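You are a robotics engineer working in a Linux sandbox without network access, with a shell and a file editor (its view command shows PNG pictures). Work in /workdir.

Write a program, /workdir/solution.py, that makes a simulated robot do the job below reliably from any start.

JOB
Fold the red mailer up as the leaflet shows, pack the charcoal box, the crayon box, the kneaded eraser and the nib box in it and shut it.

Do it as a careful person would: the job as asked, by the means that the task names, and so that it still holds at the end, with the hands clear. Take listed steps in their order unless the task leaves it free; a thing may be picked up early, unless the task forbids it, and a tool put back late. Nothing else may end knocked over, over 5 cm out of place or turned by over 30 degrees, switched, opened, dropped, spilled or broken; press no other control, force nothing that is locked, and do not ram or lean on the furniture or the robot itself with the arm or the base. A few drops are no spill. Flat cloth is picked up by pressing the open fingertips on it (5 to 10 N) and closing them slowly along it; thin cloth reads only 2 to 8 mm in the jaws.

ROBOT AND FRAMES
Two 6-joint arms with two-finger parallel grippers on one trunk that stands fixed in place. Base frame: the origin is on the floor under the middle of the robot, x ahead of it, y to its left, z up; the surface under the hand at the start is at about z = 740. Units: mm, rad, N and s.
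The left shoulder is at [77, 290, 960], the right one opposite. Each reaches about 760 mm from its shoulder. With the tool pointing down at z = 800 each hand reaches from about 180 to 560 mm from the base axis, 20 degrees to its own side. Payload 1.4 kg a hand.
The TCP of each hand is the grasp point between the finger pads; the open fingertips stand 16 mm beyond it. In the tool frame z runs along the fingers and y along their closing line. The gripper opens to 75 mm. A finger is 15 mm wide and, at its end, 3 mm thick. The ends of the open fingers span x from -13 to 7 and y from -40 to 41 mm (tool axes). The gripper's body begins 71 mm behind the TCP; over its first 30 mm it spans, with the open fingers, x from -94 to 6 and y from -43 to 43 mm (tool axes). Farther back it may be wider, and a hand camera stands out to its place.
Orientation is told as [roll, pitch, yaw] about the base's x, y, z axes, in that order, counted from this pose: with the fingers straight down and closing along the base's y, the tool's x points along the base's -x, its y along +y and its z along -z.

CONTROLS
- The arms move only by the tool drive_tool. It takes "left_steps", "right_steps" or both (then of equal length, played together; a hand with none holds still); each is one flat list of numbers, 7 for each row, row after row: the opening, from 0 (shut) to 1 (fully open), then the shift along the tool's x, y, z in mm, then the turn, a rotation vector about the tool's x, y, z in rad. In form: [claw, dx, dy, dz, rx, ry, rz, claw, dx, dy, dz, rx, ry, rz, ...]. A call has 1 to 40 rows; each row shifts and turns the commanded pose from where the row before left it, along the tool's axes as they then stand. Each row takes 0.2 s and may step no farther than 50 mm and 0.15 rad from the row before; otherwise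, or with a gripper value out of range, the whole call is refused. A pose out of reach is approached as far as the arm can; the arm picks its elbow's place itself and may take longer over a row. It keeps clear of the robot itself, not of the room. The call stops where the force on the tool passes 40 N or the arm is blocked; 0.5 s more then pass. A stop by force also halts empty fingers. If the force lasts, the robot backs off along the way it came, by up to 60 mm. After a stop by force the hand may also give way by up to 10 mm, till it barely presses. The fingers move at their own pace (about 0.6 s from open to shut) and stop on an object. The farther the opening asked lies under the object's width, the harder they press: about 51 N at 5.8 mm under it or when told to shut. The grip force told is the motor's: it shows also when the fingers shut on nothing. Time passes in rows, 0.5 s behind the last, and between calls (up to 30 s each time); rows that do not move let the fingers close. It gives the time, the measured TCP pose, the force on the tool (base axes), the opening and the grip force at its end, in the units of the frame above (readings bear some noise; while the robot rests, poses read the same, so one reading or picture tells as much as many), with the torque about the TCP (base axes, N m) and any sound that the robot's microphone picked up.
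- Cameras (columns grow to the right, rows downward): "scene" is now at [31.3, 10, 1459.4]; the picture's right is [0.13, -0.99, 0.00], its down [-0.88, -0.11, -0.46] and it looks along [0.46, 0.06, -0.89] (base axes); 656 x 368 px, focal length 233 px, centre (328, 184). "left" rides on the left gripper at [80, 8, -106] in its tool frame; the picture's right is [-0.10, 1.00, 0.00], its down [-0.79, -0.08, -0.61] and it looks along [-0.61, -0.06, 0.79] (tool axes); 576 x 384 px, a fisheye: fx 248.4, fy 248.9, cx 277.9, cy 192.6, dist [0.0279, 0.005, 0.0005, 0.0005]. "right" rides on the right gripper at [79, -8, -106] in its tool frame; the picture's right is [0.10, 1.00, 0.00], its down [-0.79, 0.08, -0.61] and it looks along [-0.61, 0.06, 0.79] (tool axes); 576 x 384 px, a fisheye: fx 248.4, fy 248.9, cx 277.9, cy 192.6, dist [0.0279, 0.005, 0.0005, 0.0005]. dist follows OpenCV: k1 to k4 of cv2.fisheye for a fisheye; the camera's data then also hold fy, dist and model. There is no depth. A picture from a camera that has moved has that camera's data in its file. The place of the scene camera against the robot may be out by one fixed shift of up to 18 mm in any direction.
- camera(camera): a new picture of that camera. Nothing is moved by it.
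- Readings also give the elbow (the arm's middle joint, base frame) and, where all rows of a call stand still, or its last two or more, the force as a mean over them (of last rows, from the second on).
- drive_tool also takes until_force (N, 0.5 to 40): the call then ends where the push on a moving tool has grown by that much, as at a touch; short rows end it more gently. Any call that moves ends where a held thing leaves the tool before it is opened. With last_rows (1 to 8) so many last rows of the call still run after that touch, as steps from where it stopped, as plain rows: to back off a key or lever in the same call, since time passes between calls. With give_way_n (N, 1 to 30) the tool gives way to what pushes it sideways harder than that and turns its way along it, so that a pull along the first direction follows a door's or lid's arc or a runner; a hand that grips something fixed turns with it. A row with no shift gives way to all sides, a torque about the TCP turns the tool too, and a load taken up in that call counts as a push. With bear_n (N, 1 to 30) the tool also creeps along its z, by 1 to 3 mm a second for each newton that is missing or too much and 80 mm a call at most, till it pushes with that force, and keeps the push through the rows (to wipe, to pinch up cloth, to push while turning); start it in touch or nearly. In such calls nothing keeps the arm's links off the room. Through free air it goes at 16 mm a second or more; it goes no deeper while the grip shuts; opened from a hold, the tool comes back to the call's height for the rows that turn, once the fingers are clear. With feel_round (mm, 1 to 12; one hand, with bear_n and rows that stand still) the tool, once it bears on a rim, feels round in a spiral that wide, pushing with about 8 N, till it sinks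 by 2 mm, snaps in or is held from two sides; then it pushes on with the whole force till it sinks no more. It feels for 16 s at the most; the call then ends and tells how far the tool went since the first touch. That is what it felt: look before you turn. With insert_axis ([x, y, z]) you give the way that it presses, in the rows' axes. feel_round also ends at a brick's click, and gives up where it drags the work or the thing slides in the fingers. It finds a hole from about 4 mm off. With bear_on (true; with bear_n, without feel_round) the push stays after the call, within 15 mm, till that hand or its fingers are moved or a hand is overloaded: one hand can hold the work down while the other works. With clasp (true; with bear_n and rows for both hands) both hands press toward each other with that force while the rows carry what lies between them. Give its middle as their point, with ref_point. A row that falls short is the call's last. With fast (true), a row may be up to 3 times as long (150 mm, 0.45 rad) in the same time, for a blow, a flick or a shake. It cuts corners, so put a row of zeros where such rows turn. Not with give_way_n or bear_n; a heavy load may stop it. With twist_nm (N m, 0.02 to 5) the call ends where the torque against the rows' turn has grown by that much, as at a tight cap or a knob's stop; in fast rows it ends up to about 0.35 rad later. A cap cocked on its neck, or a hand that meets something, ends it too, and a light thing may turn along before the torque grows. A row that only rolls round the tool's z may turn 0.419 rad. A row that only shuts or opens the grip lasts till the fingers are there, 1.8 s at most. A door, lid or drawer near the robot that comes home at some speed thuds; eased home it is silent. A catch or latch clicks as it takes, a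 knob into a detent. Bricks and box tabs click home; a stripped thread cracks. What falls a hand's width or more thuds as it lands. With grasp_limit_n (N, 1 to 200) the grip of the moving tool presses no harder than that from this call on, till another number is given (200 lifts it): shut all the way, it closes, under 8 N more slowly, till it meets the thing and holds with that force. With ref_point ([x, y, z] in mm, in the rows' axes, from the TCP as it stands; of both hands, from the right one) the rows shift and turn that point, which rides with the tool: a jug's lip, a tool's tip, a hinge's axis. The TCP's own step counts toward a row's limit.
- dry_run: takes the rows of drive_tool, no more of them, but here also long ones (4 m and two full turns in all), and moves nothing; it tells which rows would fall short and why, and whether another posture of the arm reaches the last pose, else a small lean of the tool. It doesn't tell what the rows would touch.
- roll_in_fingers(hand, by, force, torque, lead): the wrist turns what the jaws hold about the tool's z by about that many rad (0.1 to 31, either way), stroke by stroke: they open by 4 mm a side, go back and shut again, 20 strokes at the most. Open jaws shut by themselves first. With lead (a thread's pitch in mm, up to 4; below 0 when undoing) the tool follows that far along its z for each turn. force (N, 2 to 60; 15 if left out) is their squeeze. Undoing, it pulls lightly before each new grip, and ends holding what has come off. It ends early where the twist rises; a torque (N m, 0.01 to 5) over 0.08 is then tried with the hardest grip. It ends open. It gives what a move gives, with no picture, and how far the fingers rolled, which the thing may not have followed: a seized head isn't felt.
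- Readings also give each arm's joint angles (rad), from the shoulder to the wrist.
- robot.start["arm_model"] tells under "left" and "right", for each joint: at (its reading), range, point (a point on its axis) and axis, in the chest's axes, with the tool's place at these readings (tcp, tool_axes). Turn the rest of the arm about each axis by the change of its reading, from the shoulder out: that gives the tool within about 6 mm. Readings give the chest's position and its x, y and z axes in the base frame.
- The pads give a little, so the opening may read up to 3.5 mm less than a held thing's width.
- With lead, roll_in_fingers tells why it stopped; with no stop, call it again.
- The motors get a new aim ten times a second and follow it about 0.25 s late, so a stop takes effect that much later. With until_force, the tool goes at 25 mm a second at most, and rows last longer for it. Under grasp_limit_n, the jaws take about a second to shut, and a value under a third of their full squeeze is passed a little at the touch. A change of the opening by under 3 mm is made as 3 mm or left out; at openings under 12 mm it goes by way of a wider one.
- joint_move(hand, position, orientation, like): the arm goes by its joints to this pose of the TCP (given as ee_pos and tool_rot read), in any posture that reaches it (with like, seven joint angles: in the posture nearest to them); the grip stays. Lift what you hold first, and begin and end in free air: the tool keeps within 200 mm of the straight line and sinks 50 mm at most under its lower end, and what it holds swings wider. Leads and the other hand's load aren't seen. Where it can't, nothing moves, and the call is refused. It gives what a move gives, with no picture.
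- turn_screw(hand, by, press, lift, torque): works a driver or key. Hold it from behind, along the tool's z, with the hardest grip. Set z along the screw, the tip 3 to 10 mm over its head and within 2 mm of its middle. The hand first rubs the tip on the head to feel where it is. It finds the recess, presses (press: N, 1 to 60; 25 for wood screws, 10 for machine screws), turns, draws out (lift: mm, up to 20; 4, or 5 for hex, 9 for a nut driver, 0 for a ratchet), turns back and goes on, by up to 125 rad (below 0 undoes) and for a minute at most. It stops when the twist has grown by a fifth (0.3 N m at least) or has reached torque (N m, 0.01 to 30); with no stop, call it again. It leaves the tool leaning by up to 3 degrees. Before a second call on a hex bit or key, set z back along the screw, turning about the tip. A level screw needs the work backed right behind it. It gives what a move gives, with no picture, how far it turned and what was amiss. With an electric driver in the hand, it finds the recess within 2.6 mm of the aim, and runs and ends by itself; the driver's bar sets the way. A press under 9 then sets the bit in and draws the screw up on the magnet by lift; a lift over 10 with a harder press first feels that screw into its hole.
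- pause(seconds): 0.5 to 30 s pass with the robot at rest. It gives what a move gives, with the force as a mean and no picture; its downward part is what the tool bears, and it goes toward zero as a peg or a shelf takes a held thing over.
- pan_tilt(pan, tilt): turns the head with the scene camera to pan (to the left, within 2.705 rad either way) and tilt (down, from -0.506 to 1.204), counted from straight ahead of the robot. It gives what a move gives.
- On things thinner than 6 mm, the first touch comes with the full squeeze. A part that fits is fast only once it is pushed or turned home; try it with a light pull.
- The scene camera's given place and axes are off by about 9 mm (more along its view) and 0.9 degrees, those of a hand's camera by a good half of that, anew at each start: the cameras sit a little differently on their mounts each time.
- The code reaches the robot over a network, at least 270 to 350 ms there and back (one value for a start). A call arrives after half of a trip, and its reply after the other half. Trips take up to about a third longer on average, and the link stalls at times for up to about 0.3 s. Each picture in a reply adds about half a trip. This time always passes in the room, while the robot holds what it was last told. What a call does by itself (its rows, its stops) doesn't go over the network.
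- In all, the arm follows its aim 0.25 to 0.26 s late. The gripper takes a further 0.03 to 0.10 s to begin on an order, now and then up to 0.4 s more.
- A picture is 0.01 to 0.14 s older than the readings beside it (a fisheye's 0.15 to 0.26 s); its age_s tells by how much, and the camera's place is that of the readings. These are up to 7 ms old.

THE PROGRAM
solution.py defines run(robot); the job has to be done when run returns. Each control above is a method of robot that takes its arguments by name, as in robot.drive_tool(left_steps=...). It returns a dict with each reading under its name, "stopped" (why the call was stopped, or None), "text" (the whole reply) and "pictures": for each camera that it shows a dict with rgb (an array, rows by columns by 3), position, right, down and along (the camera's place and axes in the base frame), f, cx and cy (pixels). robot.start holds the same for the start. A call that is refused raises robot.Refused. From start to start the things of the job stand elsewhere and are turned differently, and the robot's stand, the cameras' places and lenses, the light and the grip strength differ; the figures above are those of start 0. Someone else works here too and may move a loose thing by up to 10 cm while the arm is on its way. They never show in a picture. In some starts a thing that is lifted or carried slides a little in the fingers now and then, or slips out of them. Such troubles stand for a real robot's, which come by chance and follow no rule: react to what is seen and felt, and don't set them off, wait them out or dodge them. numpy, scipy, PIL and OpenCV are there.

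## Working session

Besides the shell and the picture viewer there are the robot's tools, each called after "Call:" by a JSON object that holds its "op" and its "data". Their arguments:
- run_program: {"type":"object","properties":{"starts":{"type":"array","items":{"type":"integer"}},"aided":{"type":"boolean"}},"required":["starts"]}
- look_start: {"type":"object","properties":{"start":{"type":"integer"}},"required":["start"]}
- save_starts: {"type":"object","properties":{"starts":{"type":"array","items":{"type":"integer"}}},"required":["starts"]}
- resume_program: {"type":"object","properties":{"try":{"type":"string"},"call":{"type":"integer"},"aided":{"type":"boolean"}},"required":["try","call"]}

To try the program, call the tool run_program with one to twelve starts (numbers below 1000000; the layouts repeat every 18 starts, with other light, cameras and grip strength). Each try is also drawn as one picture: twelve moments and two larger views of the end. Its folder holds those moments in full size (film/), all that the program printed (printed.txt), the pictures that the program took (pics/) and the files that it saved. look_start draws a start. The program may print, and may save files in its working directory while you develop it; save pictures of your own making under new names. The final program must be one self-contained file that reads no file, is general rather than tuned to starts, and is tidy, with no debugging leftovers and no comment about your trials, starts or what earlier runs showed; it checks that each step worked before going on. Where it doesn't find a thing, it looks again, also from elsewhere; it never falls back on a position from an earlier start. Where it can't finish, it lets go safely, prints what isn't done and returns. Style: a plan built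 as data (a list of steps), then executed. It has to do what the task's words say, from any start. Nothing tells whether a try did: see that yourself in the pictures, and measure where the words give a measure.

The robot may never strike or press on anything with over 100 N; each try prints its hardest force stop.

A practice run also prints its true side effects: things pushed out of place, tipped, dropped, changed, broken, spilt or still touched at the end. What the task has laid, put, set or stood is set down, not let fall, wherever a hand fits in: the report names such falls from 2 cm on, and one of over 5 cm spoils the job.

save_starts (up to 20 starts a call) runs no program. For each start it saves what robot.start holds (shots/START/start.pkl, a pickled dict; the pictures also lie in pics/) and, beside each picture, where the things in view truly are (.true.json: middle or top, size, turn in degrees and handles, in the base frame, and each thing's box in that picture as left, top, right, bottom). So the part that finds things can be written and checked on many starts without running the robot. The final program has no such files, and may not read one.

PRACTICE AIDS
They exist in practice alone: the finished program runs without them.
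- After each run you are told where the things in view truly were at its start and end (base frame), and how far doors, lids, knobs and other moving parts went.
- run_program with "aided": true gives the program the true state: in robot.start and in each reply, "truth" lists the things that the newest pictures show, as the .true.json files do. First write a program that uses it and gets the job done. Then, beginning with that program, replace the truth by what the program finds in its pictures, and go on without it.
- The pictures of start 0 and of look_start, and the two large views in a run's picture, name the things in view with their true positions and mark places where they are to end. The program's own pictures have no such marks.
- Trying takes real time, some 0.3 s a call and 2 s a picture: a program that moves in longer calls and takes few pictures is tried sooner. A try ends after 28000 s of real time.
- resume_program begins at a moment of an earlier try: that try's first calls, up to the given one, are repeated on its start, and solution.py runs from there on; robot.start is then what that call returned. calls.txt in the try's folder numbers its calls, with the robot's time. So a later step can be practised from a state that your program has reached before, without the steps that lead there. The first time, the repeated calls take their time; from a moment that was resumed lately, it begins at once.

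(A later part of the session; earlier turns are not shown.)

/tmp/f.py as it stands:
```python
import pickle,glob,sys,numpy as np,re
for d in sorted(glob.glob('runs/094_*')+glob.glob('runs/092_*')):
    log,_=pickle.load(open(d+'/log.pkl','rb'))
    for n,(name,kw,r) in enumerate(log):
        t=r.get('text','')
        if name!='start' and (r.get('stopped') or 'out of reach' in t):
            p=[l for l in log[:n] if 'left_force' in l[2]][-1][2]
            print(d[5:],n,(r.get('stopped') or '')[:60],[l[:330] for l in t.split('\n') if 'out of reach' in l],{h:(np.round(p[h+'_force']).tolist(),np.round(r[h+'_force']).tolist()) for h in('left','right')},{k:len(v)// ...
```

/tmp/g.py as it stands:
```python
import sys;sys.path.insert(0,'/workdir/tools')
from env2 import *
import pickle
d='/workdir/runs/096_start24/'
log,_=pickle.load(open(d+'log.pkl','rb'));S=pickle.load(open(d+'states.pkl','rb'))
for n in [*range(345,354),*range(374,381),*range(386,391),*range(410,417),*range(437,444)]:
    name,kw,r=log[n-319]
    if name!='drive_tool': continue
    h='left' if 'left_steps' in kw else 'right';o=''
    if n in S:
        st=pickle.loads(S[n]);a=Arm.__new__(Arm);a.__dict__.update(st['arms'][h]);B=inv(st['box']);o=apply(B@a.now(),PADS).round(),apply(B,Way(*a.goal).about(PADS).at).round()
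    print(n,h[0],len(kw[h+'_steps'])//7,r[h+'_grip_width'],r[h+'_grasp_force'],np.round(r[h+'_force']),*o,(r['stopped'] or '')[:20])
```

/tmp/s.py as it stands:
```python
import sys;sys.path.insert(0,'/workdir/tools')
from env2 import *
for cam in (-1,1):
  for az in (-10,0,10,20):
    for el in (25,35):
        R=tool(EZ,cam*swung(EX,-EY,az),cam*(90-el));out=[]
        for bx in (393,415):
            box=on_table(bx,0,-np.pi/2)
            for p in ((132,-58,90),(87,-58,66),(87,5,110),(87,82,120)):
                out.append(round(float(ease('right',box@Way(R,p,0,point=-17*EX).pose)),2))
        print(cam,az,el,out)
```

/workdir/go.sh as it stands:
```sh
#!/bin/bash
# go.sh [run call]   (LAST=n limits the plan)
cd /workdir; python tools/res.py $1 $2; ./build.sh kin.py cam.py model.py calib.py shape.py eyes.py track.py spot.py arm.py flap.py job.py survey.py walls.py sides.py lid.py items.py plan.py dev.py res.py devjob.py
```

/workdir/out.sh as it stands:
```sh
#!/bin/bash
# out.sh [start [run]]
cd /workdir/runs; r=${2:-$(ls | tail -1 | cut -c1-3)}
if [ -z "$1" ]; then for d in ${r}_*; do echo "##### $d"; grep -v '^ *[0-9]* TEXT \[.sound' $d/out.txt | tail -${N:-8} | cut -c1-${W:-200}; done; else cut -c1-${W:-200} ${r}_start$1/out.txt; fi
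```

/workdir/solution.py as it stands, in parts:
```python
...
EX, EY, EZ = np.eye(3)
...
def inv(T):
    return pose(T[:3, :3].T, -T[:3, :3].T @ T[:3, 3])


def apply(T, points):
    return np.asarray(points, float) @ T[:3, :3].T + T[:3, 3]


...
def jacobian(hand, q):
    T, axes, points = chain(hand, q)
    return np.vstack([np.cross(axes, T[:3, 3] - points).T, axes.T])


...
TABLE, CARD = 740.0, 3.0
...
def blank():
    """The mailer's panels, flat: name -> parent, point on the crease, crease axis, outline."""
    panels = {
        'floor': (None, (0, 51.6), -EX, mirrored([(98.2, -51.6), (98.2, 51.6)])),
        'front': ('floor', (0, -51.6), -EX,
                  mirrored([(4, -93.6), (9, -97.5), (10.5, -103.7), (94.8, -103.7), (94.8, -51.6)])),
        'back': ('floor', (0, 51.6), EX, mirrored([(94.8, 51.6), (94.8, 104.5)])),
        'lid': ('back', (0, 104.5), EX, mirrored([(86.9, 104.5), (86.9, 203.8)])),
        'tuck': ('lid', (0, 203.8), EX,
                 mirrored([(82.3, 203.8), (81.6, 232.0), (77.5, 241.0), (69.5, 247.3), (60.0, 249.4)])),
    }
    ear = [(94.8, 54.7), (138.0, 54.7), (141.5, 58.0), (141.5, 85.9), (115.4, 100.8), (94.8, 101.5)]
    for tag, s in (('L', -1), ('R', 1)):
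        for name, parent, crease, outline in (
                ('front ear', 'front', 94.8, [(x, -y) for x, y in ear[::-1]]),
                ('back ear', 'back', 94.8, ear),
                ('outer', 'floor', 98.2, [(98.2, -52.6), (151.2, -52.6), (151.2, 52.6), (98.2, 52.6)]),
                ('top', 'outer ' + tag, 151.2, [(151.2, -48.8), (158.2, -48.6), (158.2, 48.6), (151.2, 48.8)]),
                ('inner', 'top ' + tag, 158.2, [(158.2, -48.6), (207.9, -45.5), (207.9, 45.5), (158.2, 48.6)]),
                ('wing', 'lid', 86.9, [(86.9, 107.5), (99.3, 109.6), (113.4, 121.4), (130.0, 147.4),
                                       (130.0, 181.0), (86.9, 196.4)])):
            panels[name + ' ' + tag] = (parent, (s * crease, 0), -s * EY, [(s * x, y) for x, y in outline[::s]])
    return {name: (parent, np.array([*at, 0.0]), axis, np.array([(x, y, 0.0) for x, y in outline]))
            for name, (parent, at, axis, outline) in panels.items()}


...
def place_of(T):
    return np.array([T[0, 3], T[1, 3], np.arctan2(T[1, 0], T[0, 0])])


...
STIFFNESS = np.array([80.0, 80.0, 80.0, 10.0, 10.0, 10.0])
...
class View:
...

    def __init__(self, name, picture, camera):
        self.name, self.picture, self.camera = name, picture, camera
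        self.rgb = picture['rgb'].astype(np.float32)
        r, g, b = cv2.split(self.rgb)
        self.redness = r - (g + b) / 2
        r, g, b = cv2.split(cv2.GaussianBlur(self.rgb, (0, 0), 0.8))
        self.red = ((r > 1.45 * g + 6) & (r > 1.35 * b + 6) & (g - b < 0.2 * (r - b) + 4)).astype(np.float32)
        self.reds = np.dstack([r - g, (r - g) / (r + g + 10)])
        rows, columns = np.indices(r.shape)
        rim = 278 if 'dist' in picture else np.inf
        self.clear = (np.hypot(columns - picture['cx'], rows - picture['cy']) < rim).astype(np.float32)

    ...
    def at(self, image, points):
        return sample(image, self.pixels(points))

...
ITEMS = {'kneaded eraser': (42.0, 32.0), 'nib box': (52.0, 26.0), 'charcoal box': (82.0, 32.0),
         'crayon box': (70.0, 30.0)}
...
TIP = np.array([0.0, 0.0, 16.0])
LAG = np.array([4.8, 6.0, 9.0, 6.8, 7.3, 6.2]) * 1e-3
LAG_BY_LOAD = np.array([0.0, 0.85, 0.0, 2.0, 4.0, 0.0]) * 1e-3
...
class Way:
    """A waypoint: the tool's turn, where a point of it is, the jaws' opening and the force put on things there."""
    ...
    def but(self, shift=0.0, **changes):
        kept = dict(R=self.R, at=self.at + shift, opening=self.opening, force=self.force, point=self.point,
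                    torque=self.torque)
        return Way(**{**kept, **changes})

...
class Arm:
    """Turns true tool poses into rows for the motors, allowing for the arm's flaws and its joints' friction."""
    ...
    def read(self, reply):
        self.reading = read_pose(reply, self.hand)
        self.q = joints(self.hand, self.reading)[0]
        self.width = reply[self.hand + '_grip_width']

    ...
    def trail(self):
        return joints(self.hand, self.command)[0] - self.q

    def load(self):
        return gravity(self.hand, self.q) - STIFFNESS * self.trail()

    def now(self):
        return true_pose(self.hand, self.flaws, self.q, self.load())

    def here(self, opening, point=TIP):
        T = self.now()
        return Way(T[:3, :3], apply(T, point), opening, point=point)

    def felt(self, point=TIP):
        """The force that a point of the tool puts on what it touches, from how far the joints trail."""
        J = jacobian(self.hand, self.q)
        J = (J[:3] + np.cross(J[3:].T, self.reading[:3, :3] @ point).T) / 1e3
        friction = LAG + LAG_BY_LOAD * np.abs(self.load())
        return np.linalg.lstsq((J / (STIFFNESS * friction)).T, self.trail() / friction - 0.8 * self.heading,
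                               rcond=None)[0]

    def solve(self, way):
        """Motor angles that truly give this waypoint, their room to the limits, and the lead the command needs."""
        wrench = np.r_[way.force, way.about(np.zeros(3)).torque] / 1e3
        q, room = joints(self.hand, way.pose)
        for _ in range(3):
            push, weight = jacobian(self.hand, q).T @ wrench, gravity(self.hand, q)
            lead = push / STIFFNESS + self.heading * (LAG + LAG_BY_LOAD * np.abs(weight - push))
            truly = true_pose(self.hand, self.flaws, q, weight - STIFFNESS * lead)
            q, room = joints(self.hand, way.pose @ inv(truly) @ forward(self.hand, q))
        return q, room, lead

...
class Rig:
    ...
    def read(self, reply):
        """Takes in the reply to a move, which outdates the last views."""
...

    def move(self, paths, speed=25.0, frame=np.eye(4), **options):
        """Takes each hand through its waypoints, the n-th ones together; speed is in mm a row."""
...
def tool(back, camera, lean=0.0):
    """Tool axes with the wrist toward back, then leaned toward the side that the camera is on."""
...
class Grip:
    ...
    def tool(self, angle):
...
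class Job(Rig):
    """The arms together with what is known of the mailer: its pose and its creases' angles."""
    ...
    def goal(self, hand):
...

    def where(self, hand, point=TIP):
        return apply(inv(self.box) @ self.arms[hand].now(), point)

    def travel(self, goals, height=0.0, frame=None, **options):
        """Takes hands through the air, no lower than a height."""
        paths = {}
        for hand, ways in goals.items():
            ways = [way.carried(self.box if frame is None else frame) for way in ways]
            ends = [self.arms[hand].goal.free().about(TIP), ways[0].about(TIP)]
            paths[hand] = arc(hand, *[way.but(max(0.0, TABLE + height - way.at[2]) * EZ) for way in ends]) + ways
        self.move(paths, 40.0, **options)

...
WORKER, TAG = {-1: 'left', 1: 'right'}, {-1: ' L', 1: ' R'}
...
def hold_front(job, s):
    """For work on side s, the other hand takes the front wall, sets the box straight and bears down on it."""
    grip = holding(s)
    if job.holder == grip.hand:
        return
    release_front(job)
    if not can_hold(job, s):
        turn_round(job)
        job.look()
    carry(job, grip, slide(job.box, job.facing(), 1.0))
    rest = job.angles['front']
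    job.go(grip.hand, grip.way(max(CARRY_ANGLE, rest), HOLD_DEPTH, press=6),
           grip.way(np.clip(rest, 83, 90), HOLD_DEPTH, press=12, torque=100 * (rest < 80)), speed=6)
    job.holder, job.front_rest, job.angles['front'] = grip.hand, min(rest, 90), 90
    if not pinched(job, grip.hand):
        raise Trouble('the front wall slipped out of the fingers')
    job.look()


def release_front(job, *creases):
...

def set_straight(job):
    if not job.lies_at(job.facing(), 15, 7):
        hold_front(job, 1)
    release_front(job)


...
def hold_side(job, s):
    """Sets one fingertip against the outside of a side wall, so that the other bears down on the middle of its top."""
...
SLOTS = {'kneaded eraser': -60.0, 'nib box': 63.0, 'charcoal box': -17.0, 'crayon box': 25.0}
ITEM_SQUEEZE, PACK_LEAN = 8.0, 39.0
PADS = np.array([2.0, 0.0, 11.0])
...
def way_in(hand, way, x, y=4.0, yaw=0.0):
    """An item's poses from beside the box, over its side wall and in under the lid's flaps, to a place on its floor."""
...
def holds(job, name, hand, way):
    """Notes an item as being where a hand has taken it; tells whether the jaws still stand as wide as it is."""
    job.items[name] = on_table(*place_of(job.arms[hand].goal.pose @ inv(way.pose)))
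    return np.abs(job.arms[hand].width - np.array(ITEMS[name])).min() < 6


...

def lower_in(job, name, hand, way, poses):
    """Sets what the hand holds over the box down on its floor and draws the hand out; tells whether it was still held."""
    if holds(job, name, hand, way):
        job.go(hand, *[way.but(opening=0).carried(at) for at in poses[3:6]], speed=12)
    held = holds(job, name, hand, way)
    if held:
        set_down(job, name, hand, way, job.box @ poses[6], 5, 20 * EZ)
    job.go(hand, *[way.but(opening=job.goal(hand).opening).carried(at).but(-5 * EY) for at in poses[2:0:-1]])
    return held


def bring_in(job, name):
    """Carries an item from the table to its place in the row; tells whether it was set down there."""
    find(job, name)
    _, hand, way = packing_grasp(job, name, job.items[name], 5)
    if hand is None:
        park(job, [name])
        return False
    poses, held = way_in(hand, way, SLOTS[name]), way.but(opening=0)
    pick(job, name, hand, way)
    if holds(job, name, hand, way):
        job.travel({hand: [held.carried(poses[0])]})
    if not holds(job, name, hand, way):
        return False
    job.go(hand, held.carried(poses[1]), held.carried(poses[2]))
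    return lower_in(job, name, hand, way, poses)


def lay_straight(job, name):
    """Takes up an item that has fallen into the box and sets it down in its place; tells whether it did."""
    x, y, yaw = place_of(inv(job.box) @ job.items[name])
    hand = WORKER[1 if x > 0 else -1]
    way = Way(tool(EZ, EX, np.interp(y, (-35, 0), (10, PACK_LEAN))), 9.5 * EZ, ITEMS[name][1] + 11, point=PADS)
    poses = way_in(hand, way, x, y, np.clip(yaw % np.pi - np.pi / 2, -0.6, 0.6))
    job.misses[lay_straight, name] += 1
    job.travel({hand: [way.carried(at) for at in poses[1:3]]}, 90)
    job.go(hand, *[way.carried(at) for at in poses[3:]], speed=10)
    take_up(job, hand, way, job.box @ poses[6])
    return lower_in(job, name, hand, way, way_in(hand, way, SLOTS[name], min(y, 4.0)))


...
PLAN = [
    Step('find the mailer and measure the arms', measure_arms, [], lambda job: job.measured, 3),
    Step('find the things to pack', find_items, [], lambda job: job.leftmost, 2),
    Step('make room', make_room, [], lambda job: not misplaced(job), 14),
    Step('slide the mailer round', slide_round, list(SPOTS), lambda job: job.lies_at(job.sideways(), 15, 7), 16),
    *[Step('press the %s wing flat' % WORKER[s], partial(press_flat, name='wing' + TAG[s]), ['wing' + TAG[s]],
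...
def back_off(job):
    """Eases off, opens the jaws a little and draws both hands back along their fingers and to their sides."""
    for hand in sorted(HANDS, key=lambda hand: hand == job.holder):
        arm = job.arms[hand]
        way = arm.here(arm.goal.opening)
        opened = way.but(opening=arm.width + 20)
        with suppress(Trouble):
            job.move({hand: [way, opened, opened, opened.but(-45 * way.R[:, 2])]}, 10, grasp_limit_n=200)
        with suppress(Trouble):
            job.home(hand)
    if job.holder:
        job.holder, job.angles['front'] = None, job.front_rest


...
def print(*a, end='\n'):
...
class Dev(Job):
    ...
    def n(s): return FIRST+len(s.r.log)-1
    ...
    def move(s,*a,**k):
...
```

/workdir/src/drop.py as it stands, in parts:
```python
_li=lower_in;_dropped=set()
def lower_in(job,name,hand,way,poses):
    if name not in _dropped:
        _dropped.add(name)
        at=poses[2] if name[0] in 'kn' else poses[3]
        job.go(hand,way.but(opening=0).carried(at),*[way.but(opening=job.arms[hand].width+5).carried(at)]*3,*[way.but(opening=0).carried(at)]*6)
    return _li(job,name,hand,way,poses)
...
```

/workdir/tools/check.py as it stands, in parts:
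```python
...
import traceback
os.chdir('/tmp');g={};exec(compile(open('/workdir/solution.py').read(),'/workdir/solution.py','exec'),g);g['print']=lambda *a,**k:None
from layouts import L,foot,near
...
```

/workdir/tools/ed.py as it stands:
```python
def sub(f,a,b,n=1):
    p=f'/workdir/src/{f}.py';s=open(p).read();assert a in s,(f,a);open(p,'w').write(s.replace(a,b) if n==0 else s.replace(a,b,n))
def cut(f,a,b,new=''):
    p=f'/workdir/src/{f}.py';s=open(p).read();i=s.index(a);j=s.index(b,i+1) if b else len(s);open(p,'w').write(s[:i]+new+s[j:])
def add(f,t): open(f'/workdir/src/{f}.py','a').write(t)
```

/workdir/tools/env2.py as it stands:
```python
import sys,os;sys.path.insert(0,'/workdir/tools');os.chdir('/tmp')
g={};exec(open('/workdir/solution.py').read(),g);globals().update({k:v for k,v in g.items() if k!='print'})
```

View /workdir/pics/t.png

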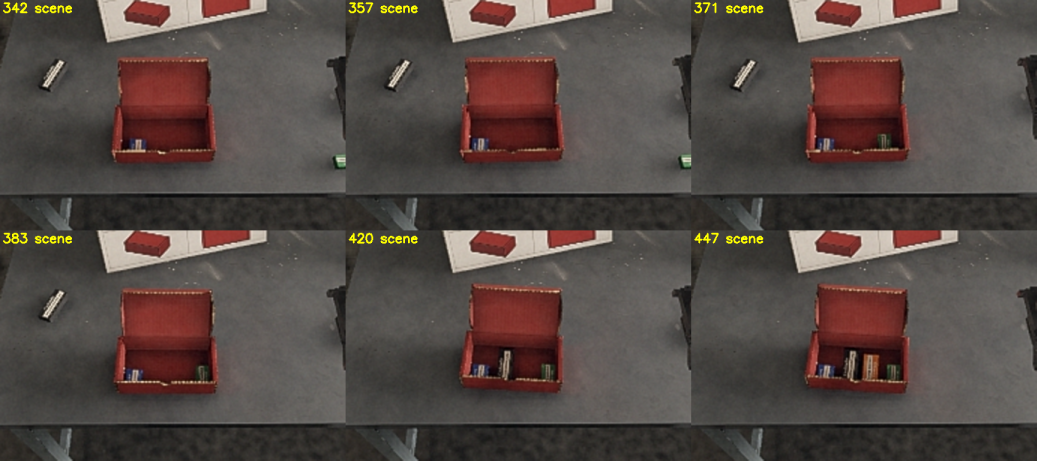

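```bash
cd /workdir && cat > /tmp/e.py <<'E'
import sys; sys.path.insert(0,'tools')
from ed import *
sub('items','def lower_in(job, name, hand, way, poses):','def lower_in(job, name, hand, way, poses, first):')
sub('items',"for at in poses[3:6]], speed=12)","for at in poses[first:6]], speed=12)")
sub('items',"    return lower_in(job, name, hand, way, poses)\n","    return lower_in(job, name, hand, way, poses, 3)\n")
cut('items','def lay_straight','    poses = way_in(hand, way, x, y, np.clip','''def lay_straight(job, name):
    """Takes up an item that has fallen into the box and sets it down clear of the front wall; tells whether it did."""
    (x, y, yaw), (length, width) = place_of(inv(job.box) @ job.items[name]), ITEMS[name]
    hand, behind = WORKER[1 if x > 0 else -1], np.clip(-y, 0, length / 2 - 10)
    way = Way(tool(EZ, EX, np.interp(y + behind, (-35, 0), (10, PACK_LEAN))), (-behind, 0, 9.5), width + 11, point=PADS)
''')
sub('items',"way_in(hand, way, SLOTS[name], min(y, 4.0)))","way_in(hand, way, SLOTS[name], min(y + 14, 4.0)), 5)")
sub('lid',"""    set_straight(job)
    hold_side(job, -s)
    start = way(0)""","""    release_front(job)
    hold_side(job, -s)
    start = way(0)""")
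sub('drop',"way,poses):","way,poses,first):");sub('drop',"way,poses)\n","way,poses,first)\n")
E
python /tmp/e.py; ./go.sh 94/24 319; cat src/drop.py >> solution.py
```

```text
(no output)
```

Call:
{"op": "resume_program", "data": {"try": "094_start24", "call": 319, "aided": true}}

```text
start 24: the program ran to its end; ended at 1296 s after 184 calls; force stops 0; side effects: kit eraser on the floor; kit nibs on the floor; kit nibs was dropped, not set down; kit eraser was dropped, not set down; kit crayons was dropped, not set down; crayon box was let fall 6 cm into its place; picture: runs/097_start24/film.png
truly, at the start (base frame, mm): red mailer middle [442.0, -68.0, 741.0], turned 85.0 degrees; charcoal box middle [572.0, 246.0, 748.0], turned -21.0 degrees; red mailer inside top [438.0, -68.0, 743.0], turned 85.0 degrees; crayon box middle [498.0, -438.0, 748.0], turned 165.0 degrees; kneaded eraser middle [582.0, 108.0, 748.0], turned 13.0 degrees; nib box middle [353.0, -383.0, 748.0], turned 92.0 degrees; red mailer left back ear middle [355.0, -178.0, 741.0], turned to 0.0 degrees (shut 90.0, open 0.0); red mailer left lid wing middle [278.0, -159.0, 741.0], turned to 0.0 degrees (shut 90.0, open 0.0); red mailer left inner wall middle [425.0, -251.0, 741.0], turned to 0.0 degrees (shut 90.0, open 0.0); red mailer left wall top middle [428.0, -222.0, 741.0], turned to -0.0 degrees (shut 90.0, open 0.0); red mailer left outer wall middle [430.0, -193.0, 741.0], turned to -0.0 degrees (shut 90.0, open 0.0); red mailer back wall middle [364.0, -61.0, 741.0], turned to -0.0 degrees (shut 90.0, open 0.0); red mailer lid middle [288.0, -54.0, 741.0], turned to -0.0 degrees (shut 90.0, open 0.0); red mailer left front ear middle [507.0, -192.0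, 741.0], turned to -0.0 degrees (shut 90.0, open 0.0); red mailer tuck flap middle [216.0, -47.0, 741.0], turned to -0.0 degrees (shut 90.0, open 0.0); red mailer front wall middle [519.0, -75.0, 741.0], turned to 0.0 degrees (shut 90.0, open 0.0)
truly, at the end (base frame, mm): red mailer right wall top middle [395.0, -105.0, 794.0], turned to 93.4 degrees (shut 90.0, open 0.0); red mailer left wall top middle [410.0, 85.0, 794.0], turned to 94.8 degrees (shut 90.0, open 0.0); red mailer right outer wall middle [395.0, -108.0, 768.0], turned to 89.5 degrees (shut 90.0, open 0.0); red mailer right inner wall middle [395.0, -101.0, 768.0], turned to 85.9 degrees (shut 90.0, open 0.0); red mailer left outer wall middle [410.0, 89.0, 768.0], turned to 89.5 degrees (shut 90.0, open 0.0); red mailer right lid wing middle [396.0, -97.0, 773.0], turned to 88.8 degrees (shut 90.0, open 0.0); red mailer left inner wall middle [410.0, 81.0, 768.0], turned to 84.4 degrees (shut 90.0, open 0.0); red mailer left lid wing middle [410.0, 76.0, 773.0], turned to 93.9 degrees (shut 90.0, open 0.0); red mailer lid middle [403.0, -10.0, 792.0], turned to 91.2 degrees (shut 90.0, open 0.0); red mailer front wall middle [351.0, -6.0, 768.0], turned to 89.1 degrees (shut 90.0, open 0.0); red mailer back wall middle [453.0, -14.0, 768.0], turned to 91.3 degrees (shut 90.0, open 0.0)
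truly, parts that move: red mailer left back ear turns from 90 (shut) to 0 (open) degrees: 0 at the start, 0 to 89.4 on the way, 89.4 at the end; red mailer left lid wing turns from 90 (shut) to 0 (open) degrees: 0 at the start, 0 to 94.1 on the way, 93.9 at the end; red mailer left inner wall turns from 90 (shut) to 0 (open) degrees: 0 at the start, 0 to 97 on the way, 84.4 at the end; red mailer left wall top turns from 90 (shut) to 0 (open) degrees: -0 at the start, -0 to 95 on the way, 94.8 at the end; red mailer left outer wall turns from 90 (shut) to 0 (open) degrees: -0 at the start, -0 to 89.6 on the way, 89.5 at the end; red mailer back wall turns from 90 (shut) to 0 (open) degrees: -0 at the start, -0 to 91.5 on the way, 91.3 at the end; red mailer lid turns from 90 (shut) to 0 (open) degrees: -0 at the start, -34.2 to 91.3 on the way, 91.2 at the end; red mailer left front ear turns from 90 (shut) to 0 (open) degrees: -0 at the start, -0 to 89.4 on the way, 89.4 at the end
```

```bash
cd /workdir; W=230 ./out.sh 24 | grep -v "seek" | grep -v '^==' | uniq | sed 's/\.0//g' | cut -c1-170
```

```text
 321 look q 0.86 moved [0 0 0]  | true [0 0 0]  {'inner R': 85, 'top R': 94, 'outer R': 90, 'front': 90, 'back': 89, 'wing R': 88, 'lid': -34, 'inner L': 97, 'top L': 82,
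 330 look q 0.87 moved [ 0 -1  1] {'front': 91} | true [ 1  0 -1]  {'wing L': 94, 'tuck': 80, 'back ear R': 89}
 344 look q 0.85 moved [0 0 0]  | true [0 0 0]  
inside kneaded eraser True [-70.  -3.  93.] {'cha': [-253, 163, 69], 'kne': [-72, -24, 92], 'nib': [376, -56, -178], 'cra': [431, 89, -105]}
 354 look q 0.88 moved [ -2 -13   4]  | true [ 0  0 -1]  
inside kneaded eraser True [-61.  15. -91.] {'cha': [-238, 193, 65], 'kne': [-307, -55, 79], 'nib': [374, -69, 178], 'cra': [439, 72, -109]}
 355 TEXT ['heard: thud, thud, thud, thud']
 364 look q 0.89 moved [0 0 0]  | true [ 1 -1 -1]  
inside kneaded eraser True [-56.  14. -91.] {'cha': [-238, 193, 65], 'kne': [-431, 503, -37], 'nib': [374, -69, 178], 'cra': [439, 72, -109]}
 378 look q 0.87 moved [0 0 0]  | true [ 0 -1 -1]  
inside nib box True [ 73.  -4. -92.] {'cha': [-238, 193, 65], 'kne': [-431, 503, -37], 'nib': [74, -21, -90], 'cra': [439, 72, -109]}
 388 look q 0.90 moved [  2 -14  -5]  | true [ 1  0 -1]  
inside nib box True [ 63.  16. -87.] {'cha': [-258, 185, 70], 'kne': [-477, 477, -32], 'nib': [299, -63, -90], 'cra': [427, 122, -104]}
 394 look q 0.85 moved [-2  2  0]  | true [ 1  0 -1]  
 403 look q 0.89 moved [1 0 0] {'front': 91} | true [ 1  0 -1]  
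inside nib box True [ 67. -11. -87.] {'cha': [-254, 158, 70], 'kne': [-473, 450, -32], 'nib': [304, -90, -90], 'cra': [431, 96, -104]}
 404 TEXT ['heard: thud, thud, thud']
 413 look q 0.88 moved [1 0 0]  | true [1 0 0]  
inside nib box True [ 60. -11. -87.] {'cha': [-252, 162, 69], 'kne': [-466, 458, -33], 'nib': [301, -739, -161], 'cra': [432, 88, -105]}
 427 look q 0.86 moved [0 0 0]  | true [1 0 0]  
inside charcoal box True [-8. -9. 96.] {'cha': [-7, -8, 91], 'kne': [-466, 458, -33], 'nib': [301, -739, -161], 'cra': [432, 88, -105]}
 440 look q 0.87 moved [ 0 -2  0]  | true [1 0 0]  
inside charcoal box True [-18.   5.  87.] {'cha': [-17, 7, 89], 'kne': [-466, 460, -33], 'nib': [301, -737, -161], 'cra': [432, 90, -105]}
 454 look q 0.86 moved [0 0 0]  | true [1 0 0]  
inside crayon box True [ 24.  -3. -85.] {'cha': [-17, 7, 89], 'kne': [-466, 460, -33], 'nib': [301, -737, -161], 'cra': [25, -6, -88]}
 467 look q 0.86 moved [-1  1  0]  | true [1 0 0]  
inside crayon box True [ 25.   3. -96.] {'cha': [-18, 8, 89], 'kne': [-465, 460, -33], 'nib': [302, -737, -161], 'cra': [25, 2, -93]}
 469 hold l off [-1  1 -1] F [  1   0 -17] w 13.3 | true [2 1 0]  {'inner L': 84, 'top L': 95, 'front ear L': 89}
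 472 touch r off [1 1 0] F [-1  1 -2] w 73.5 | true [2 1 0]  
 475 lid51 r off [ 0 -3 -2] F [ 0 -2 -2] w 73.8 | true [ 2  1 -1]  {'lid': 50}
 478 squeezed r off [ 3 -8 -5] F [ 0  1 -2] w 30.7 | true [ 4 -6 -5]  {'lid': 56, 'tuck': 127}
 481 in r off [ 1 -8  0] F [ 0  2 -6] w 31 | true [ 4 -6 -5]  {'lid': 71, 'tuck': 123, 'front ear R': 89}
 484 free r off [ 1 -2 -1] F [ 0  0 -3] w 45.3 | true [ 4 -6 -5]  {'tuck': 102}
 487 down r off [0 4 3] F [ 0 -1 -4] w 45.3 | true [ 4 -6 -5]  {'lid': 84, 'tuck': 95}
 490 press r off [ 0  4 -2] F [  0   0 -10] w 45.3 | true [ 4 -6 -5]  {'lid': 91, 'tuck': 88}
 493 press r off [ 0  4 -2] F [  0   0 -19] w 45.3 | true [ 4 -6 -5]  
 503 look q 0.90 moved [ 5 -7 -4] {'front': 88, 'back': 93, 'lid': 87, 'tuck': 85, 'wing L': 63, 'wing R': 75} ERR lid -4 ERR wing R -13 ERR wing L -30 | true [ 1  0 -1] 
DONE
cpu 57
```

```bash
cd /workdir && sed -i 's/096_start24/097_start24/; s/^for n in \[.*/for n in [*range(345,352),*range(379,386),*range(455,464)]:/' /tmp/g.py && python /tmp/g.py; python tools/pic.py 97/24 3 0.6 342 352 353 376 452 465
```

```text
345 l 17 42.8 0.0 [-1.  4.  0.] [-67. -31.  81.] [-67. -30.  83.] 
346 l 11 42.8 0.0 [-2.  3.  0.] [-67.  -0.  16.] [-68.  -0.  16.] 
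347 l 8 15.2 10.3 [-2.  2.  0.] [-68.  -1.  15.] [-68.  -0.  16.] 
348 l 2 15.2 10.0 [ 1.  0. -3.] [-62.  -2.  36.] [-61.  -0.  38.] 
349 l 7 15.2 10.6 [ 1. -2. -1.] [-148.  -37.   80.] [-148.  -34.   82.] 
350 l 15 15.2 10.1 [-3. -1. -1.] [-302.  -75.  163.] [-302.  -72.  165.] 
379 r 16 36.9 0.1 [-0. -0.  0.] [ 67. -30.  81.] [ 70. -30.  83.] 
380 r 11 36.9 0.2 [-2. -2.  2.] [70. -0. 15.] [70. -0. 17.] 
381 r 7 15.5 11.6 [-2. -1.  0.] [70. -0. 15.] [70. -0. 17.] 
382 r 2 15.5 10.7 [-0. -1. -1.] [63. -2. 36.] [64. -0. 38.] 
383 r 7 15.5 10.8 [ 1.  3. -0.] [148. -34.  81.] [148. -33.  82.] 
384 r 15 15.5 11.5 [-2.  1. -0.] [293. -91. 166.] [294. -92. 165.] 
455 r 15 41.2 0.0 [-2. -4.  1.] [ 26. -34.  79.] [ 23. -30.  80.] 
456 r 11 41.2 0.0 [-2. -2.  2.] [24. -1. 12.] [23. -0. 14.] 
457 r 8 30.7 7.0 [-2. -2.  0.] [24. -0. 12.] [23. -0. 14.] 
458 r 2 30.7 6.1 [ 0. -0. -2.] [23. -1. 35.] [21. -0. 36.] 
459 r 2 30.7 6.0 [ 1. -0.  1.] [23.  4. 30.] [24.  6. 29.] 
460 r 5 30.7 6.4 [-0.  1.  2.] [23.  8. 12.] [24.  7. 13.] 
461 r 5 35.6 0.2 [ 2.  0. -1.] [22. 10. 33.] [22.  7. 34.] 
462 r 9 35.6 0.0 [ 1.  1. -1.] [150. -33.  81.] [149. -33.  80.] 
463 r 12 0.0 45.2 [-2.  0. -1.] [302. -79. 164.] [300. -79. 165.] 
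6
```

View /workdir/pics/t.png

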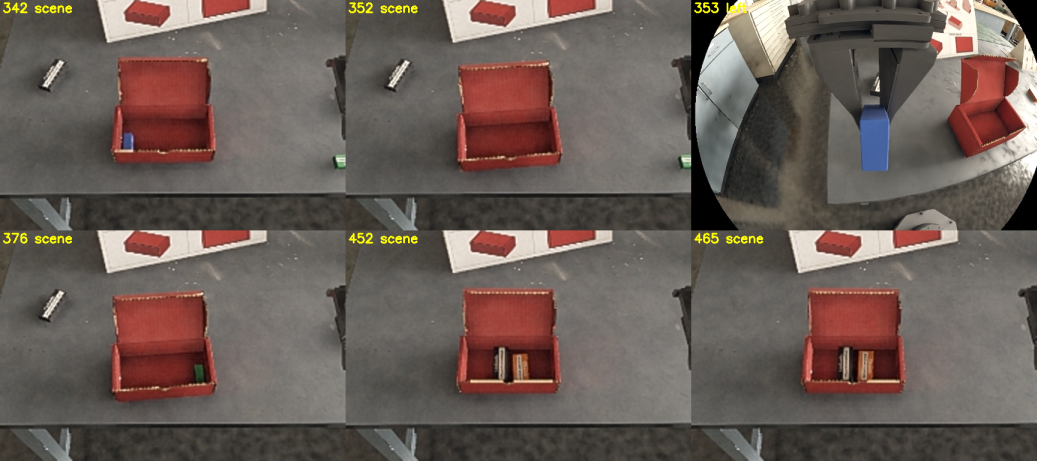

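```bash
cd /workdir && cat > /tmp/e.py <<'E'
import sys; sys.path.insert(0,'tools')
from ed import *
sub('items',"tells whether the jaws still stand as wide as it is.","tells whether it is still in the jaws.")
sub('items',"return np.abs(job.arms[hand].width - np.array(ITEMS[name])).min() < 6","return job.arms[hand].laden()")
cut('arm','    def felt(','    def solve(','''    def laden(self):
        """Whether the jaws are shut on something thicker than card."""
        return self.goal.opening == 0 and self.width > 11

''')
cut('job','    def where(','    def travel(')
add('dev','''
def _felt(self, point=TIP):
    J = jacobian(self.hand, self.q)
    J = (J[:3] + np.cross(J[3:].T, self.reading[:3, :3] @ point).T) / 1e3
    friction = LAG + LAG_BY_LOAD * np.abs(self.load())
    return np.linalg.lstsq((J / (STIFFNESS * friction)).T, self.trail() / friction - 0.8 * self.heading, rcond=None)[0]
Arm.felt=_felt
Job.where=lambda self,hand,point=TIP: apply(inv(self.box) @ self.arms[hand].now(), point)
''')
sub('plan','''    """Eases off, opens the jaws a little and draws both hands back along their fingers and to their sides."""
''','''    """Lowers what is carried, opens the jaws a little and draws both hands back along their fingers and aside."""
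''')
sub('plan','''        way = arm.here(arm.goal.opening)
''','''        if arm.laden():
            way = arm.here(0)
            with suppress(Trouble):
                job.move({hand: [way.but((TABLE + 4 - way.at[2]) * EZ)]}, 5, until_force=8)
        way = arm.here(arm.goal.opening)
''')
E
python /tmp/e.py; cat > tools/final.py <<'E'
import re,ast,sys
HEAD='''"""Folds the red mailer up, packs the four things in it and shuts it.

PLAN, near the end, lists the steps. Each is tried till the cameras show that it is done.
Lengths are in mm and forces in N; creases and leans are in degrees, other angles in rad.
The box's own axes start in the middle of its floor: x to its right, y to its back wall, z up.
"""
'''
PARTS=[('kin','Poses and the arms\' kinematics'),('cam','Lenses'),('model','The mailer'),('calib','The arms\' flaws and shapes'),('shape',None),
('eyes','Pictures'),('track','Seeing the mailer'),('spot','Seeing the things to pack'),('arm','Moving the arms'),('flap','Ways to hold flaps'),
('job','The state of the job'),('survey','Steps: survey and calibration'),('walls','Steps: the flat blank and its long walls'),
('sides','Steps: ears and side walls'),('lid','Steps: the lid'),('items','Steps: the things to pack'),('plan','The plan')]
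out=[]
for name,title in PARTS:
    s=open('/workdir/src/%s.py'%name).read()
    s=''.join(l for l in s.splitlines(True) if not re.match(r'\s*(job\.(note|tell|tell_seek|begin)\(|self\.share =)',l)).strip('\n')
    if name=='kin':
        i=s.index('HANDS = ');out.append(HEAD+s[:i].strip('\n'));s=s[i:]
    out.append(('# ---- %s ----\n\n'%title if title else '')+s)
src='\n\n\n'.join(out)+'\n'
open(sys.argv[1] if len(sys.argv)>1 else '/workdir/solution.py','w').write(src)
t=ast.parse(src);import builtins
loads={n.id for n in ast.walk(t) if isinstance(n,ast.Name) and isinstance(n.ctx,ast.Load)}|{n.attr for n in ast.walk(t) if isinstance(n,ast.Attribute) and isinstance(n.ctx,ast.Load)}
defs={n.name for n in ast.walk(t) if isinstance(n,(ast.FunctionDef,ast.ClassDef))}|{n.id for n in ast.walk(t) if isinstance(n,ast.Name) and isinstance(n.ctx,ast.Store)}|{n.attr for n in ast.walk(t) if isinstance(n,ast.Attribute) and isinstance(n.ctx,ast.Store)}|{(a.asname or a.name) for n in ast.walk(t) if isinstance(n,(ast.Import,ast.ImportFrom)) for a in n.names}
args={a.arg for a in ast.walk(t) if isinstance(a,ast.arg)}|{h.name for h in ast.walk(t) if isinstance(h,ast.ExceptHandler)}
print('unused',defs-loads-{'_','run','__init__'})
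print('undefined',{n.id for n in ast.walk(t) if isinstance(n,ast.Name)}-defs-args-set(dir(builtins)))
for f in ast.walk(t):
    if isinstance(f,ast.FunctionDef):
        used={n.id for n in ast.walk(f) if isinstance(n,ast.Name) and isinstance(n.ctx,ast.Load)}
        own={a.arg for a in f.args.args}|{n.id for n in ast.walk(f) if isinstance(n,ast.Name) and isinstance(n.ctx,ast.Store)}
        if own-used-{'_'}: print('unused in',f.name,own-used-{'_'})
top=[n.name for n in t.body if isinstance(n,ast.FunctionDef)];print('twice',{n for n in top if top.count(n)>1})
L=src.split('\n');print(len(L),'lines; over 120:',sum(len(l)>120 for l in L),'over 132:',[i+1 for i,l in enumerate(L) if len(l)>132])
print('no doc',[n.name for n in t.body if isinstance(n,ast.FunctionDef) and not ast.get_docstring(n) and n.end_lineno-n.lineno>7])
E
python tools/final.py /tmp/final.py; awk 'length>128{print NR": "$0}' /tmp/final.py
```

```text
unused {'rays'}
undefined set()
twice set()
2070 lines; over 120: 35 over 132: [544, 578, 650, 653, 666]
no doc ['raise_back', 'fold_ear', 'press_home', 'fold_wing', 'parking_spot']
544:             (off, found), g, p = outline.offsets(window if view.name in HANDS else 1 + window / 2), outline.gradients(), outline.points
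578:               for a in (np.arange(-55, 92, 2.0) if name == 'lid' else np.arange(-15, 91 if name[:5] in ('outer', 'top L', 'top R') else 112, 3.0))]
650:         label, brand, above, below = [stencil(block((-half, half), span, [0]) * size @ R.T, step, n) for half, *span in PRINT.values()]
653:         contrast = (mean(white, label) - np.maximum(upper, mean(white, below)) + 0.5 * (mean(white, brand) - upper)) / CONTRAST[name]
666:     merit, x, y, yaw = match_item(view, name, *[np.arange(a, b, 4.0) for a, b in zip(low, high)], np.radians(range(0, 360, 15)), base)
1345:     hand, way = cheapest((cost(job, g, job.room(g.hand, [way, way.free(60 * EZ)]), press_flat), (g.hand, way)) for g, way in ways)
1371:         return min(0.4, job.room('left', grip.ways_to_take()), *[ease('left', job.box @ way(grip, a, 15).pose) for a in (50, 96)])
2011:     *[Step('roll the %s side wall in' % nth, fold_side, [name + tag for name in ('outer', 'top', 'wing') for tag in TAG.values()],
```

```bash
cd /workdir/src && for f in kin cam model calib shape eyes track spot arm flap job survey walls sides lid items plan; do awk -v f=$f 'length>120 && !/job\.(tell|note)/{print f":"NR":"$0}' $f.py; done
```

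```text
eyes:97:        view = View(self.name, with_lens(self.picture, own[30:]) if self.name in HANDS else self.picture, self.camera(own))
track:88:    return (evidence(views, box, angles)[0] - 0.4).sum() + 0.5 * sum(covered(v, panel_poses(box, angles)) for v in views)
track:99:        return (box @ twist(x[:6]), {**angles, **{name: angles[name] + np.degrees(d) for name, d in zip(NAMES[1:], x[6:n])}},
track:108:            (off, found), g, p = outline.offsets(window if view.name in HANDS else 1 + window / 2), outline.gradients(), outline.points
track:142:              for a in (np.arange(-55, 92, 2.0) if name == 'lid' else np.arange(-15, 91 if name[:5] in ('outer', 'top L', 'top R') else 112, 3.0))]
track:144:        return [{**state, 'floor': rocked} for state in states for rocked in {0.0, state[name] * (12 < state[name] < 70)}]
spot:5:PRINT = {'label': (0.46, -0.26, 0.10), 'brand': (0.24, 0.20, 0.38), 'above': (0.5, 0.14, 0.5), 'below': (0.5, -0.5, -0.3)}
spot:42:        label, brand, above, below = [stencil(block((-half, half), span, [0]) * size @ R.T, step, n) for half, *span in PRINT.values()]
spot:43:        body, round_it = [stencil(np.vstack([top, top + foot]), step, n) for top in (footprint(name, m) @ R.T for m in (0, 7))]
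spot:45:        contrast = (mean(white, label) - np.maximum(upper, mean(white, below)) + 0.5 * (mean(white, brand) - upper)) / CONTRAST[name]
spot:58:    merit, x, y, yaw = match_item(view, name, *[np.arange(a, b, 4.0) for a, b in zip(low, high)], np.radians(range(0, 360, 15)), base)
arm:168:                                            orientation=Rot.from_matrix(command[:3, :3] @ DOWN).as_euler('xyz').tolist()))
job:15:    return [a] + [b.but((1 - t) * (a.at - b.at), R=forward(hand, qa + t * (qb - qa))[:3, :3]) for t in (0.25, 0.5, 0.75)] + [b]
job:56:            self.travel({hand: [Way(upright(toward_shoulder(hand, at)), at, 0)] * 3 for hand, at in spots.items()}, 110, BENCH)
job:117:        away = {hand: [way] * 2 for hand, way in ways.items() if np.abs(self.arms[hand].goal.pose - way.pose).max() > 0.01}
survey:11:    for top, k in sorted((top, k) for k, (_, top, wide, _, _) in enumerate(boxes) if wide > 35 and SURVEY_XS[top] > 500):
walls:42:    return (0.25 / room) ** 2 + grip.lean / (12 if act is pry else 75) + job.misses[act, grip] if room > 0.03 else np.inf
walls:47:    return min(((cost(job, g, min(0.4, job.room(g.hand, g.ways_to_pry() if act is pry else g.ways_to_take(), box)), act), g)
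walls:81:        held, path = grip.way(SLIDE_ANGLE, depth, press=1, torque=100), [box @ pose(None, 10 * grip.out) for box in path]
walls:114:    hand, way = cheapest((cost(job, g, job.room(g.hand, [way, way.free(60 * EZ)]), press_flat), (g.hand, way)) for g, way in ways)
walls:141:        return min(0.4, job.room('left', grip.ways_to_take()), *[ease('left', job.box @ way(grip, a, 15).pose) for a in (50, 96)])
walls:151:    job.go('left', *[way(grip, 52, depth, opening=40)] * 2, way(grip, 52, -30, opening=40), way(grip, 25, -40, opening=40),
sides:24:        return np.cumprod([grip.ease(box, [job.angles['front'], CARRY_ANGLE]) > 0.2 for box in [job.box] + path]).sum() - 1
sides:132:        job.go(hand, *[side_way(s, *k) for k in ((47, 22, 34, 0, 35, 0.4), (66, 22, 35, 0, 15, 0.4), (88, 24, 36, 10, 0, 0.5))],
sides:134:        job.go(hand, *[side_way(s, 90, roll, 37, opening, 0) for roll, opening in ((60, 45), (95, 54), (125, 50))], speed=5)
sides:143:    job.go(hand, side_way(s, 90, 150, 37, min(38, job.goal(hand).opening - 9), 0), side_way(s, 90, 168, 37, 26, 0), speed=5)
lid:39:    job.go(hand, *[way(angle, torque=100) for angle in np.linspace(start + 15, 100, 5)], *[way(100, torque=100)] * 8, speed=8)
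lid:49:        T = frames({**job.angles, 'lid': job.angles['lid'] - share * np.interp(angle, (90, 160), (0, 12)), name: angle})[name]
lid:59:    job.go(hand, *[way(rest + t * (168 - rest), min(1, 2 * t)) for t in np.linspace(0, 1, 9)], *[way(168)] * 20, speed=8)
lid:88:        return Way(R, at, opening, moment(lid) / np.interp(lid, (5, 20), (99, 68)) * T[:3, 2], fingertip(R, EY, opening, 0.7))
lid:92:        return Way(R, (s * 15, y, z), opening, -moment(lid) / (51.6 - y - opening / 2) * EZ, fingertip(R, -EY, opening, 0.7))
items:141:            if in_the_way(job, name, at, -10 * slack) or packing_grasp(job, name, at, 14 - 6 * slack)[0] < 0.2 - 0.12 * slack]
items:168:    """Sets what the hand holds over the box down on its floor and draws the hand out; tells whether it was still held."""
plan:22:    Step('raise the back wall', in_place(raise_back), ['back', 'lid', 'tuck', 'back ear L', 'back ear R'], bent('back', 81), 6),
plan:27:    *[Step('roll the %s side wall in' % nth, fold_side, [name + tag for name in ('outer', 'top', 'wing') for tag in TAG.values()],
```

```bash
cd /workdir && ls && cat go.sh && cat tools/final.py && wc -l src/*.py
```

```text
build.sh
geo0.py
go.sh
out.sh
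pics
runs
shots
solution.py
src
src_0733
src_0810
src_1130
src_1300
src_1630
start0
tools
x.sh
#!/bin/bash
# go.sh [run call]   (LAST=n limits the plan)
cd /workdir; python tools/res.py $1 $2; ./build.sh kin.py cam.py model.py calib.py shape.py eyes.py track.py spot.py arm.py flap.py job.py survey.py walls.py sides.py lid.py items.py plan.py dev.py res.py devjob.py
import re,ast,sys
HEAD='''"""Folds the red mailer up, packs the four things in it and shuts it.

PLAN, near the end, lists the steps. Each is tried till the cameras show that it is done.
Lengths are in mm and forces in N; creases and leans are in degrees, other angles in rad.
The box's own axes start in the middle of its floor: x to its right, y to its back wall, z up.
"""
'''
PARTS=[('kin','Poses and the arms\' kinematics'),('cam','Lenses'),('model','The mailer'),('calib','The arms\' flaws and shapes'),('shape',None),
('eyes','Pictures'),('track','Seeing the mailer'),('spot','Seeing the things to pack'),('arm','Moving the arms'),('flap','Ways to hold flaps'),
('job','The state of the job'),('survey','Steps: survey and calibration'),('walls','Steps: the flat blank and its long walls'),
('sides','Steps: ears and side walls'),('lid','Steps: the lid'),('items','Steps: the things to pack'),('plan','The plan')]
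out=[]
for name,title in PARTS:
    s=open('/workdir/src/%s.py'%name).read()
    s=''.join(l for l in s.splitlines(True) if not re.match(r'\s*(job\.(note|tell|tell_seek|begin)\(|self\.share =)',l)).strip('\n')
    if name=='kin':
        i=s.index('HANDS = ');out.append(HEAD+s[:i].strip('\n'));s=s[i:]
    out.append(('# ---- %s ----\n\n'%title if title else '')+s)
src='\n\n\n'.join(out)+'\n'
open(sys.argv[1] if len(sys.argv)>1 else '/workdir/solution.py','w').write(src)
t=ast.parse(src);import builtins
loads={n.id for n in ast.walk(t) if isinstance(n,ast.Name) and isinstance(n.ctx,ast.Load)}|{n.attr for n in ast.walk(t) if isinstance(n,ast.Attribute) and isinstance(n.ctx,ast.Load)}
defs={n.name for n in ast.walk(t) if isinstance(n,(ast.FunctionDef,ast.ClassDef))}|{n.id for n in ast.walk(t) if isinstance(n,ast.Name) and isinstance(n.ctx,ast.Store)}|{n.attr for n in ast.walk(t) if isinstance(n,ast.Attribute) and isinstance(n.ctx,ast.Store)}|{(a.asname or a.name) for n in ast.walk(t) if isinstance(n,(ast.Import,ast.ImportFrom)) for a in n.names}
args={a.arg for a in ast.walk(t) if isinstance(a,ast.arg)}|{h.name for h in ast.walk(t) if isinstance(h,ast.ExceptHandler)}
print('unused',defs-loads-{'_','run','__init__'})
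print('undefined',{n.id for n in ast.walk(t) if isinstance(n,ast.Name)}-defs-args-set(dir(builtins)))
for f in ast.walk(t):
    if isinstance(f,ast.FunctionDef):
        used={n.id for n in ast.walk(f) if isinstance(n,ast.Name) and isinstance(n.ctx,ast.Load)}
        own={a.arg for a in f.args.args}|{n.id for n in ast.walk(f) if isinstance(n,ast.Name) and isinstance(n.ctx,ast.Store)}
        if own-used-{'_'}: print('unused in',f.name,own-used-{'_'})
top=[n.name for n in t.body if isinstance(n,ast.FunctionDef)];print('twice',{n for n in top if top.count(n)>1})
L=src.split('\n');print(len(L),'lines; over 120:',sum(len(l)>120 for l in L),'over 132:',[i+1 for i,l in enumerate(L) if len(l)>132])
print('no doc',[n.name for n in t.body if isinstance(n,ast.FunctionDef) and not ast.get_docstring(n) and n.end_lineno-n.lineno>7])
   168 src/arm.py
     2 src/cal1.py
    30 src/calib.py
    32 src/cam.py
    45 src/dev.py
    68 src/devjob.py
    60 src/devjob_old.py
    10 src/drop.py
    47 src/exp1.py
    42 src/exp2.py
    63 src/exp3.py
    18 src/exp4.py
   101 src/eyes.py
    94 src/flap.py
   215 src/items.py
   133 src/job.py
   106 src/kin.py
   149 src/lid.py
    43 src/m1.py
    56 src/m2.py
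    13 src/m3.py
    10 src/m4.py
    11 src/m5.py
     2 src/m6.py
    11 src/m7.py
    15 src/m8.py
    94 src/model.py
    87 src/plan.py
     4 src/res.py
    42 src/shape.py
   210 src/sides.py
    63 src/spot.py
   152 src/survey.py
   168 src/track.py
   193 src/walls.py
  2557 total
```

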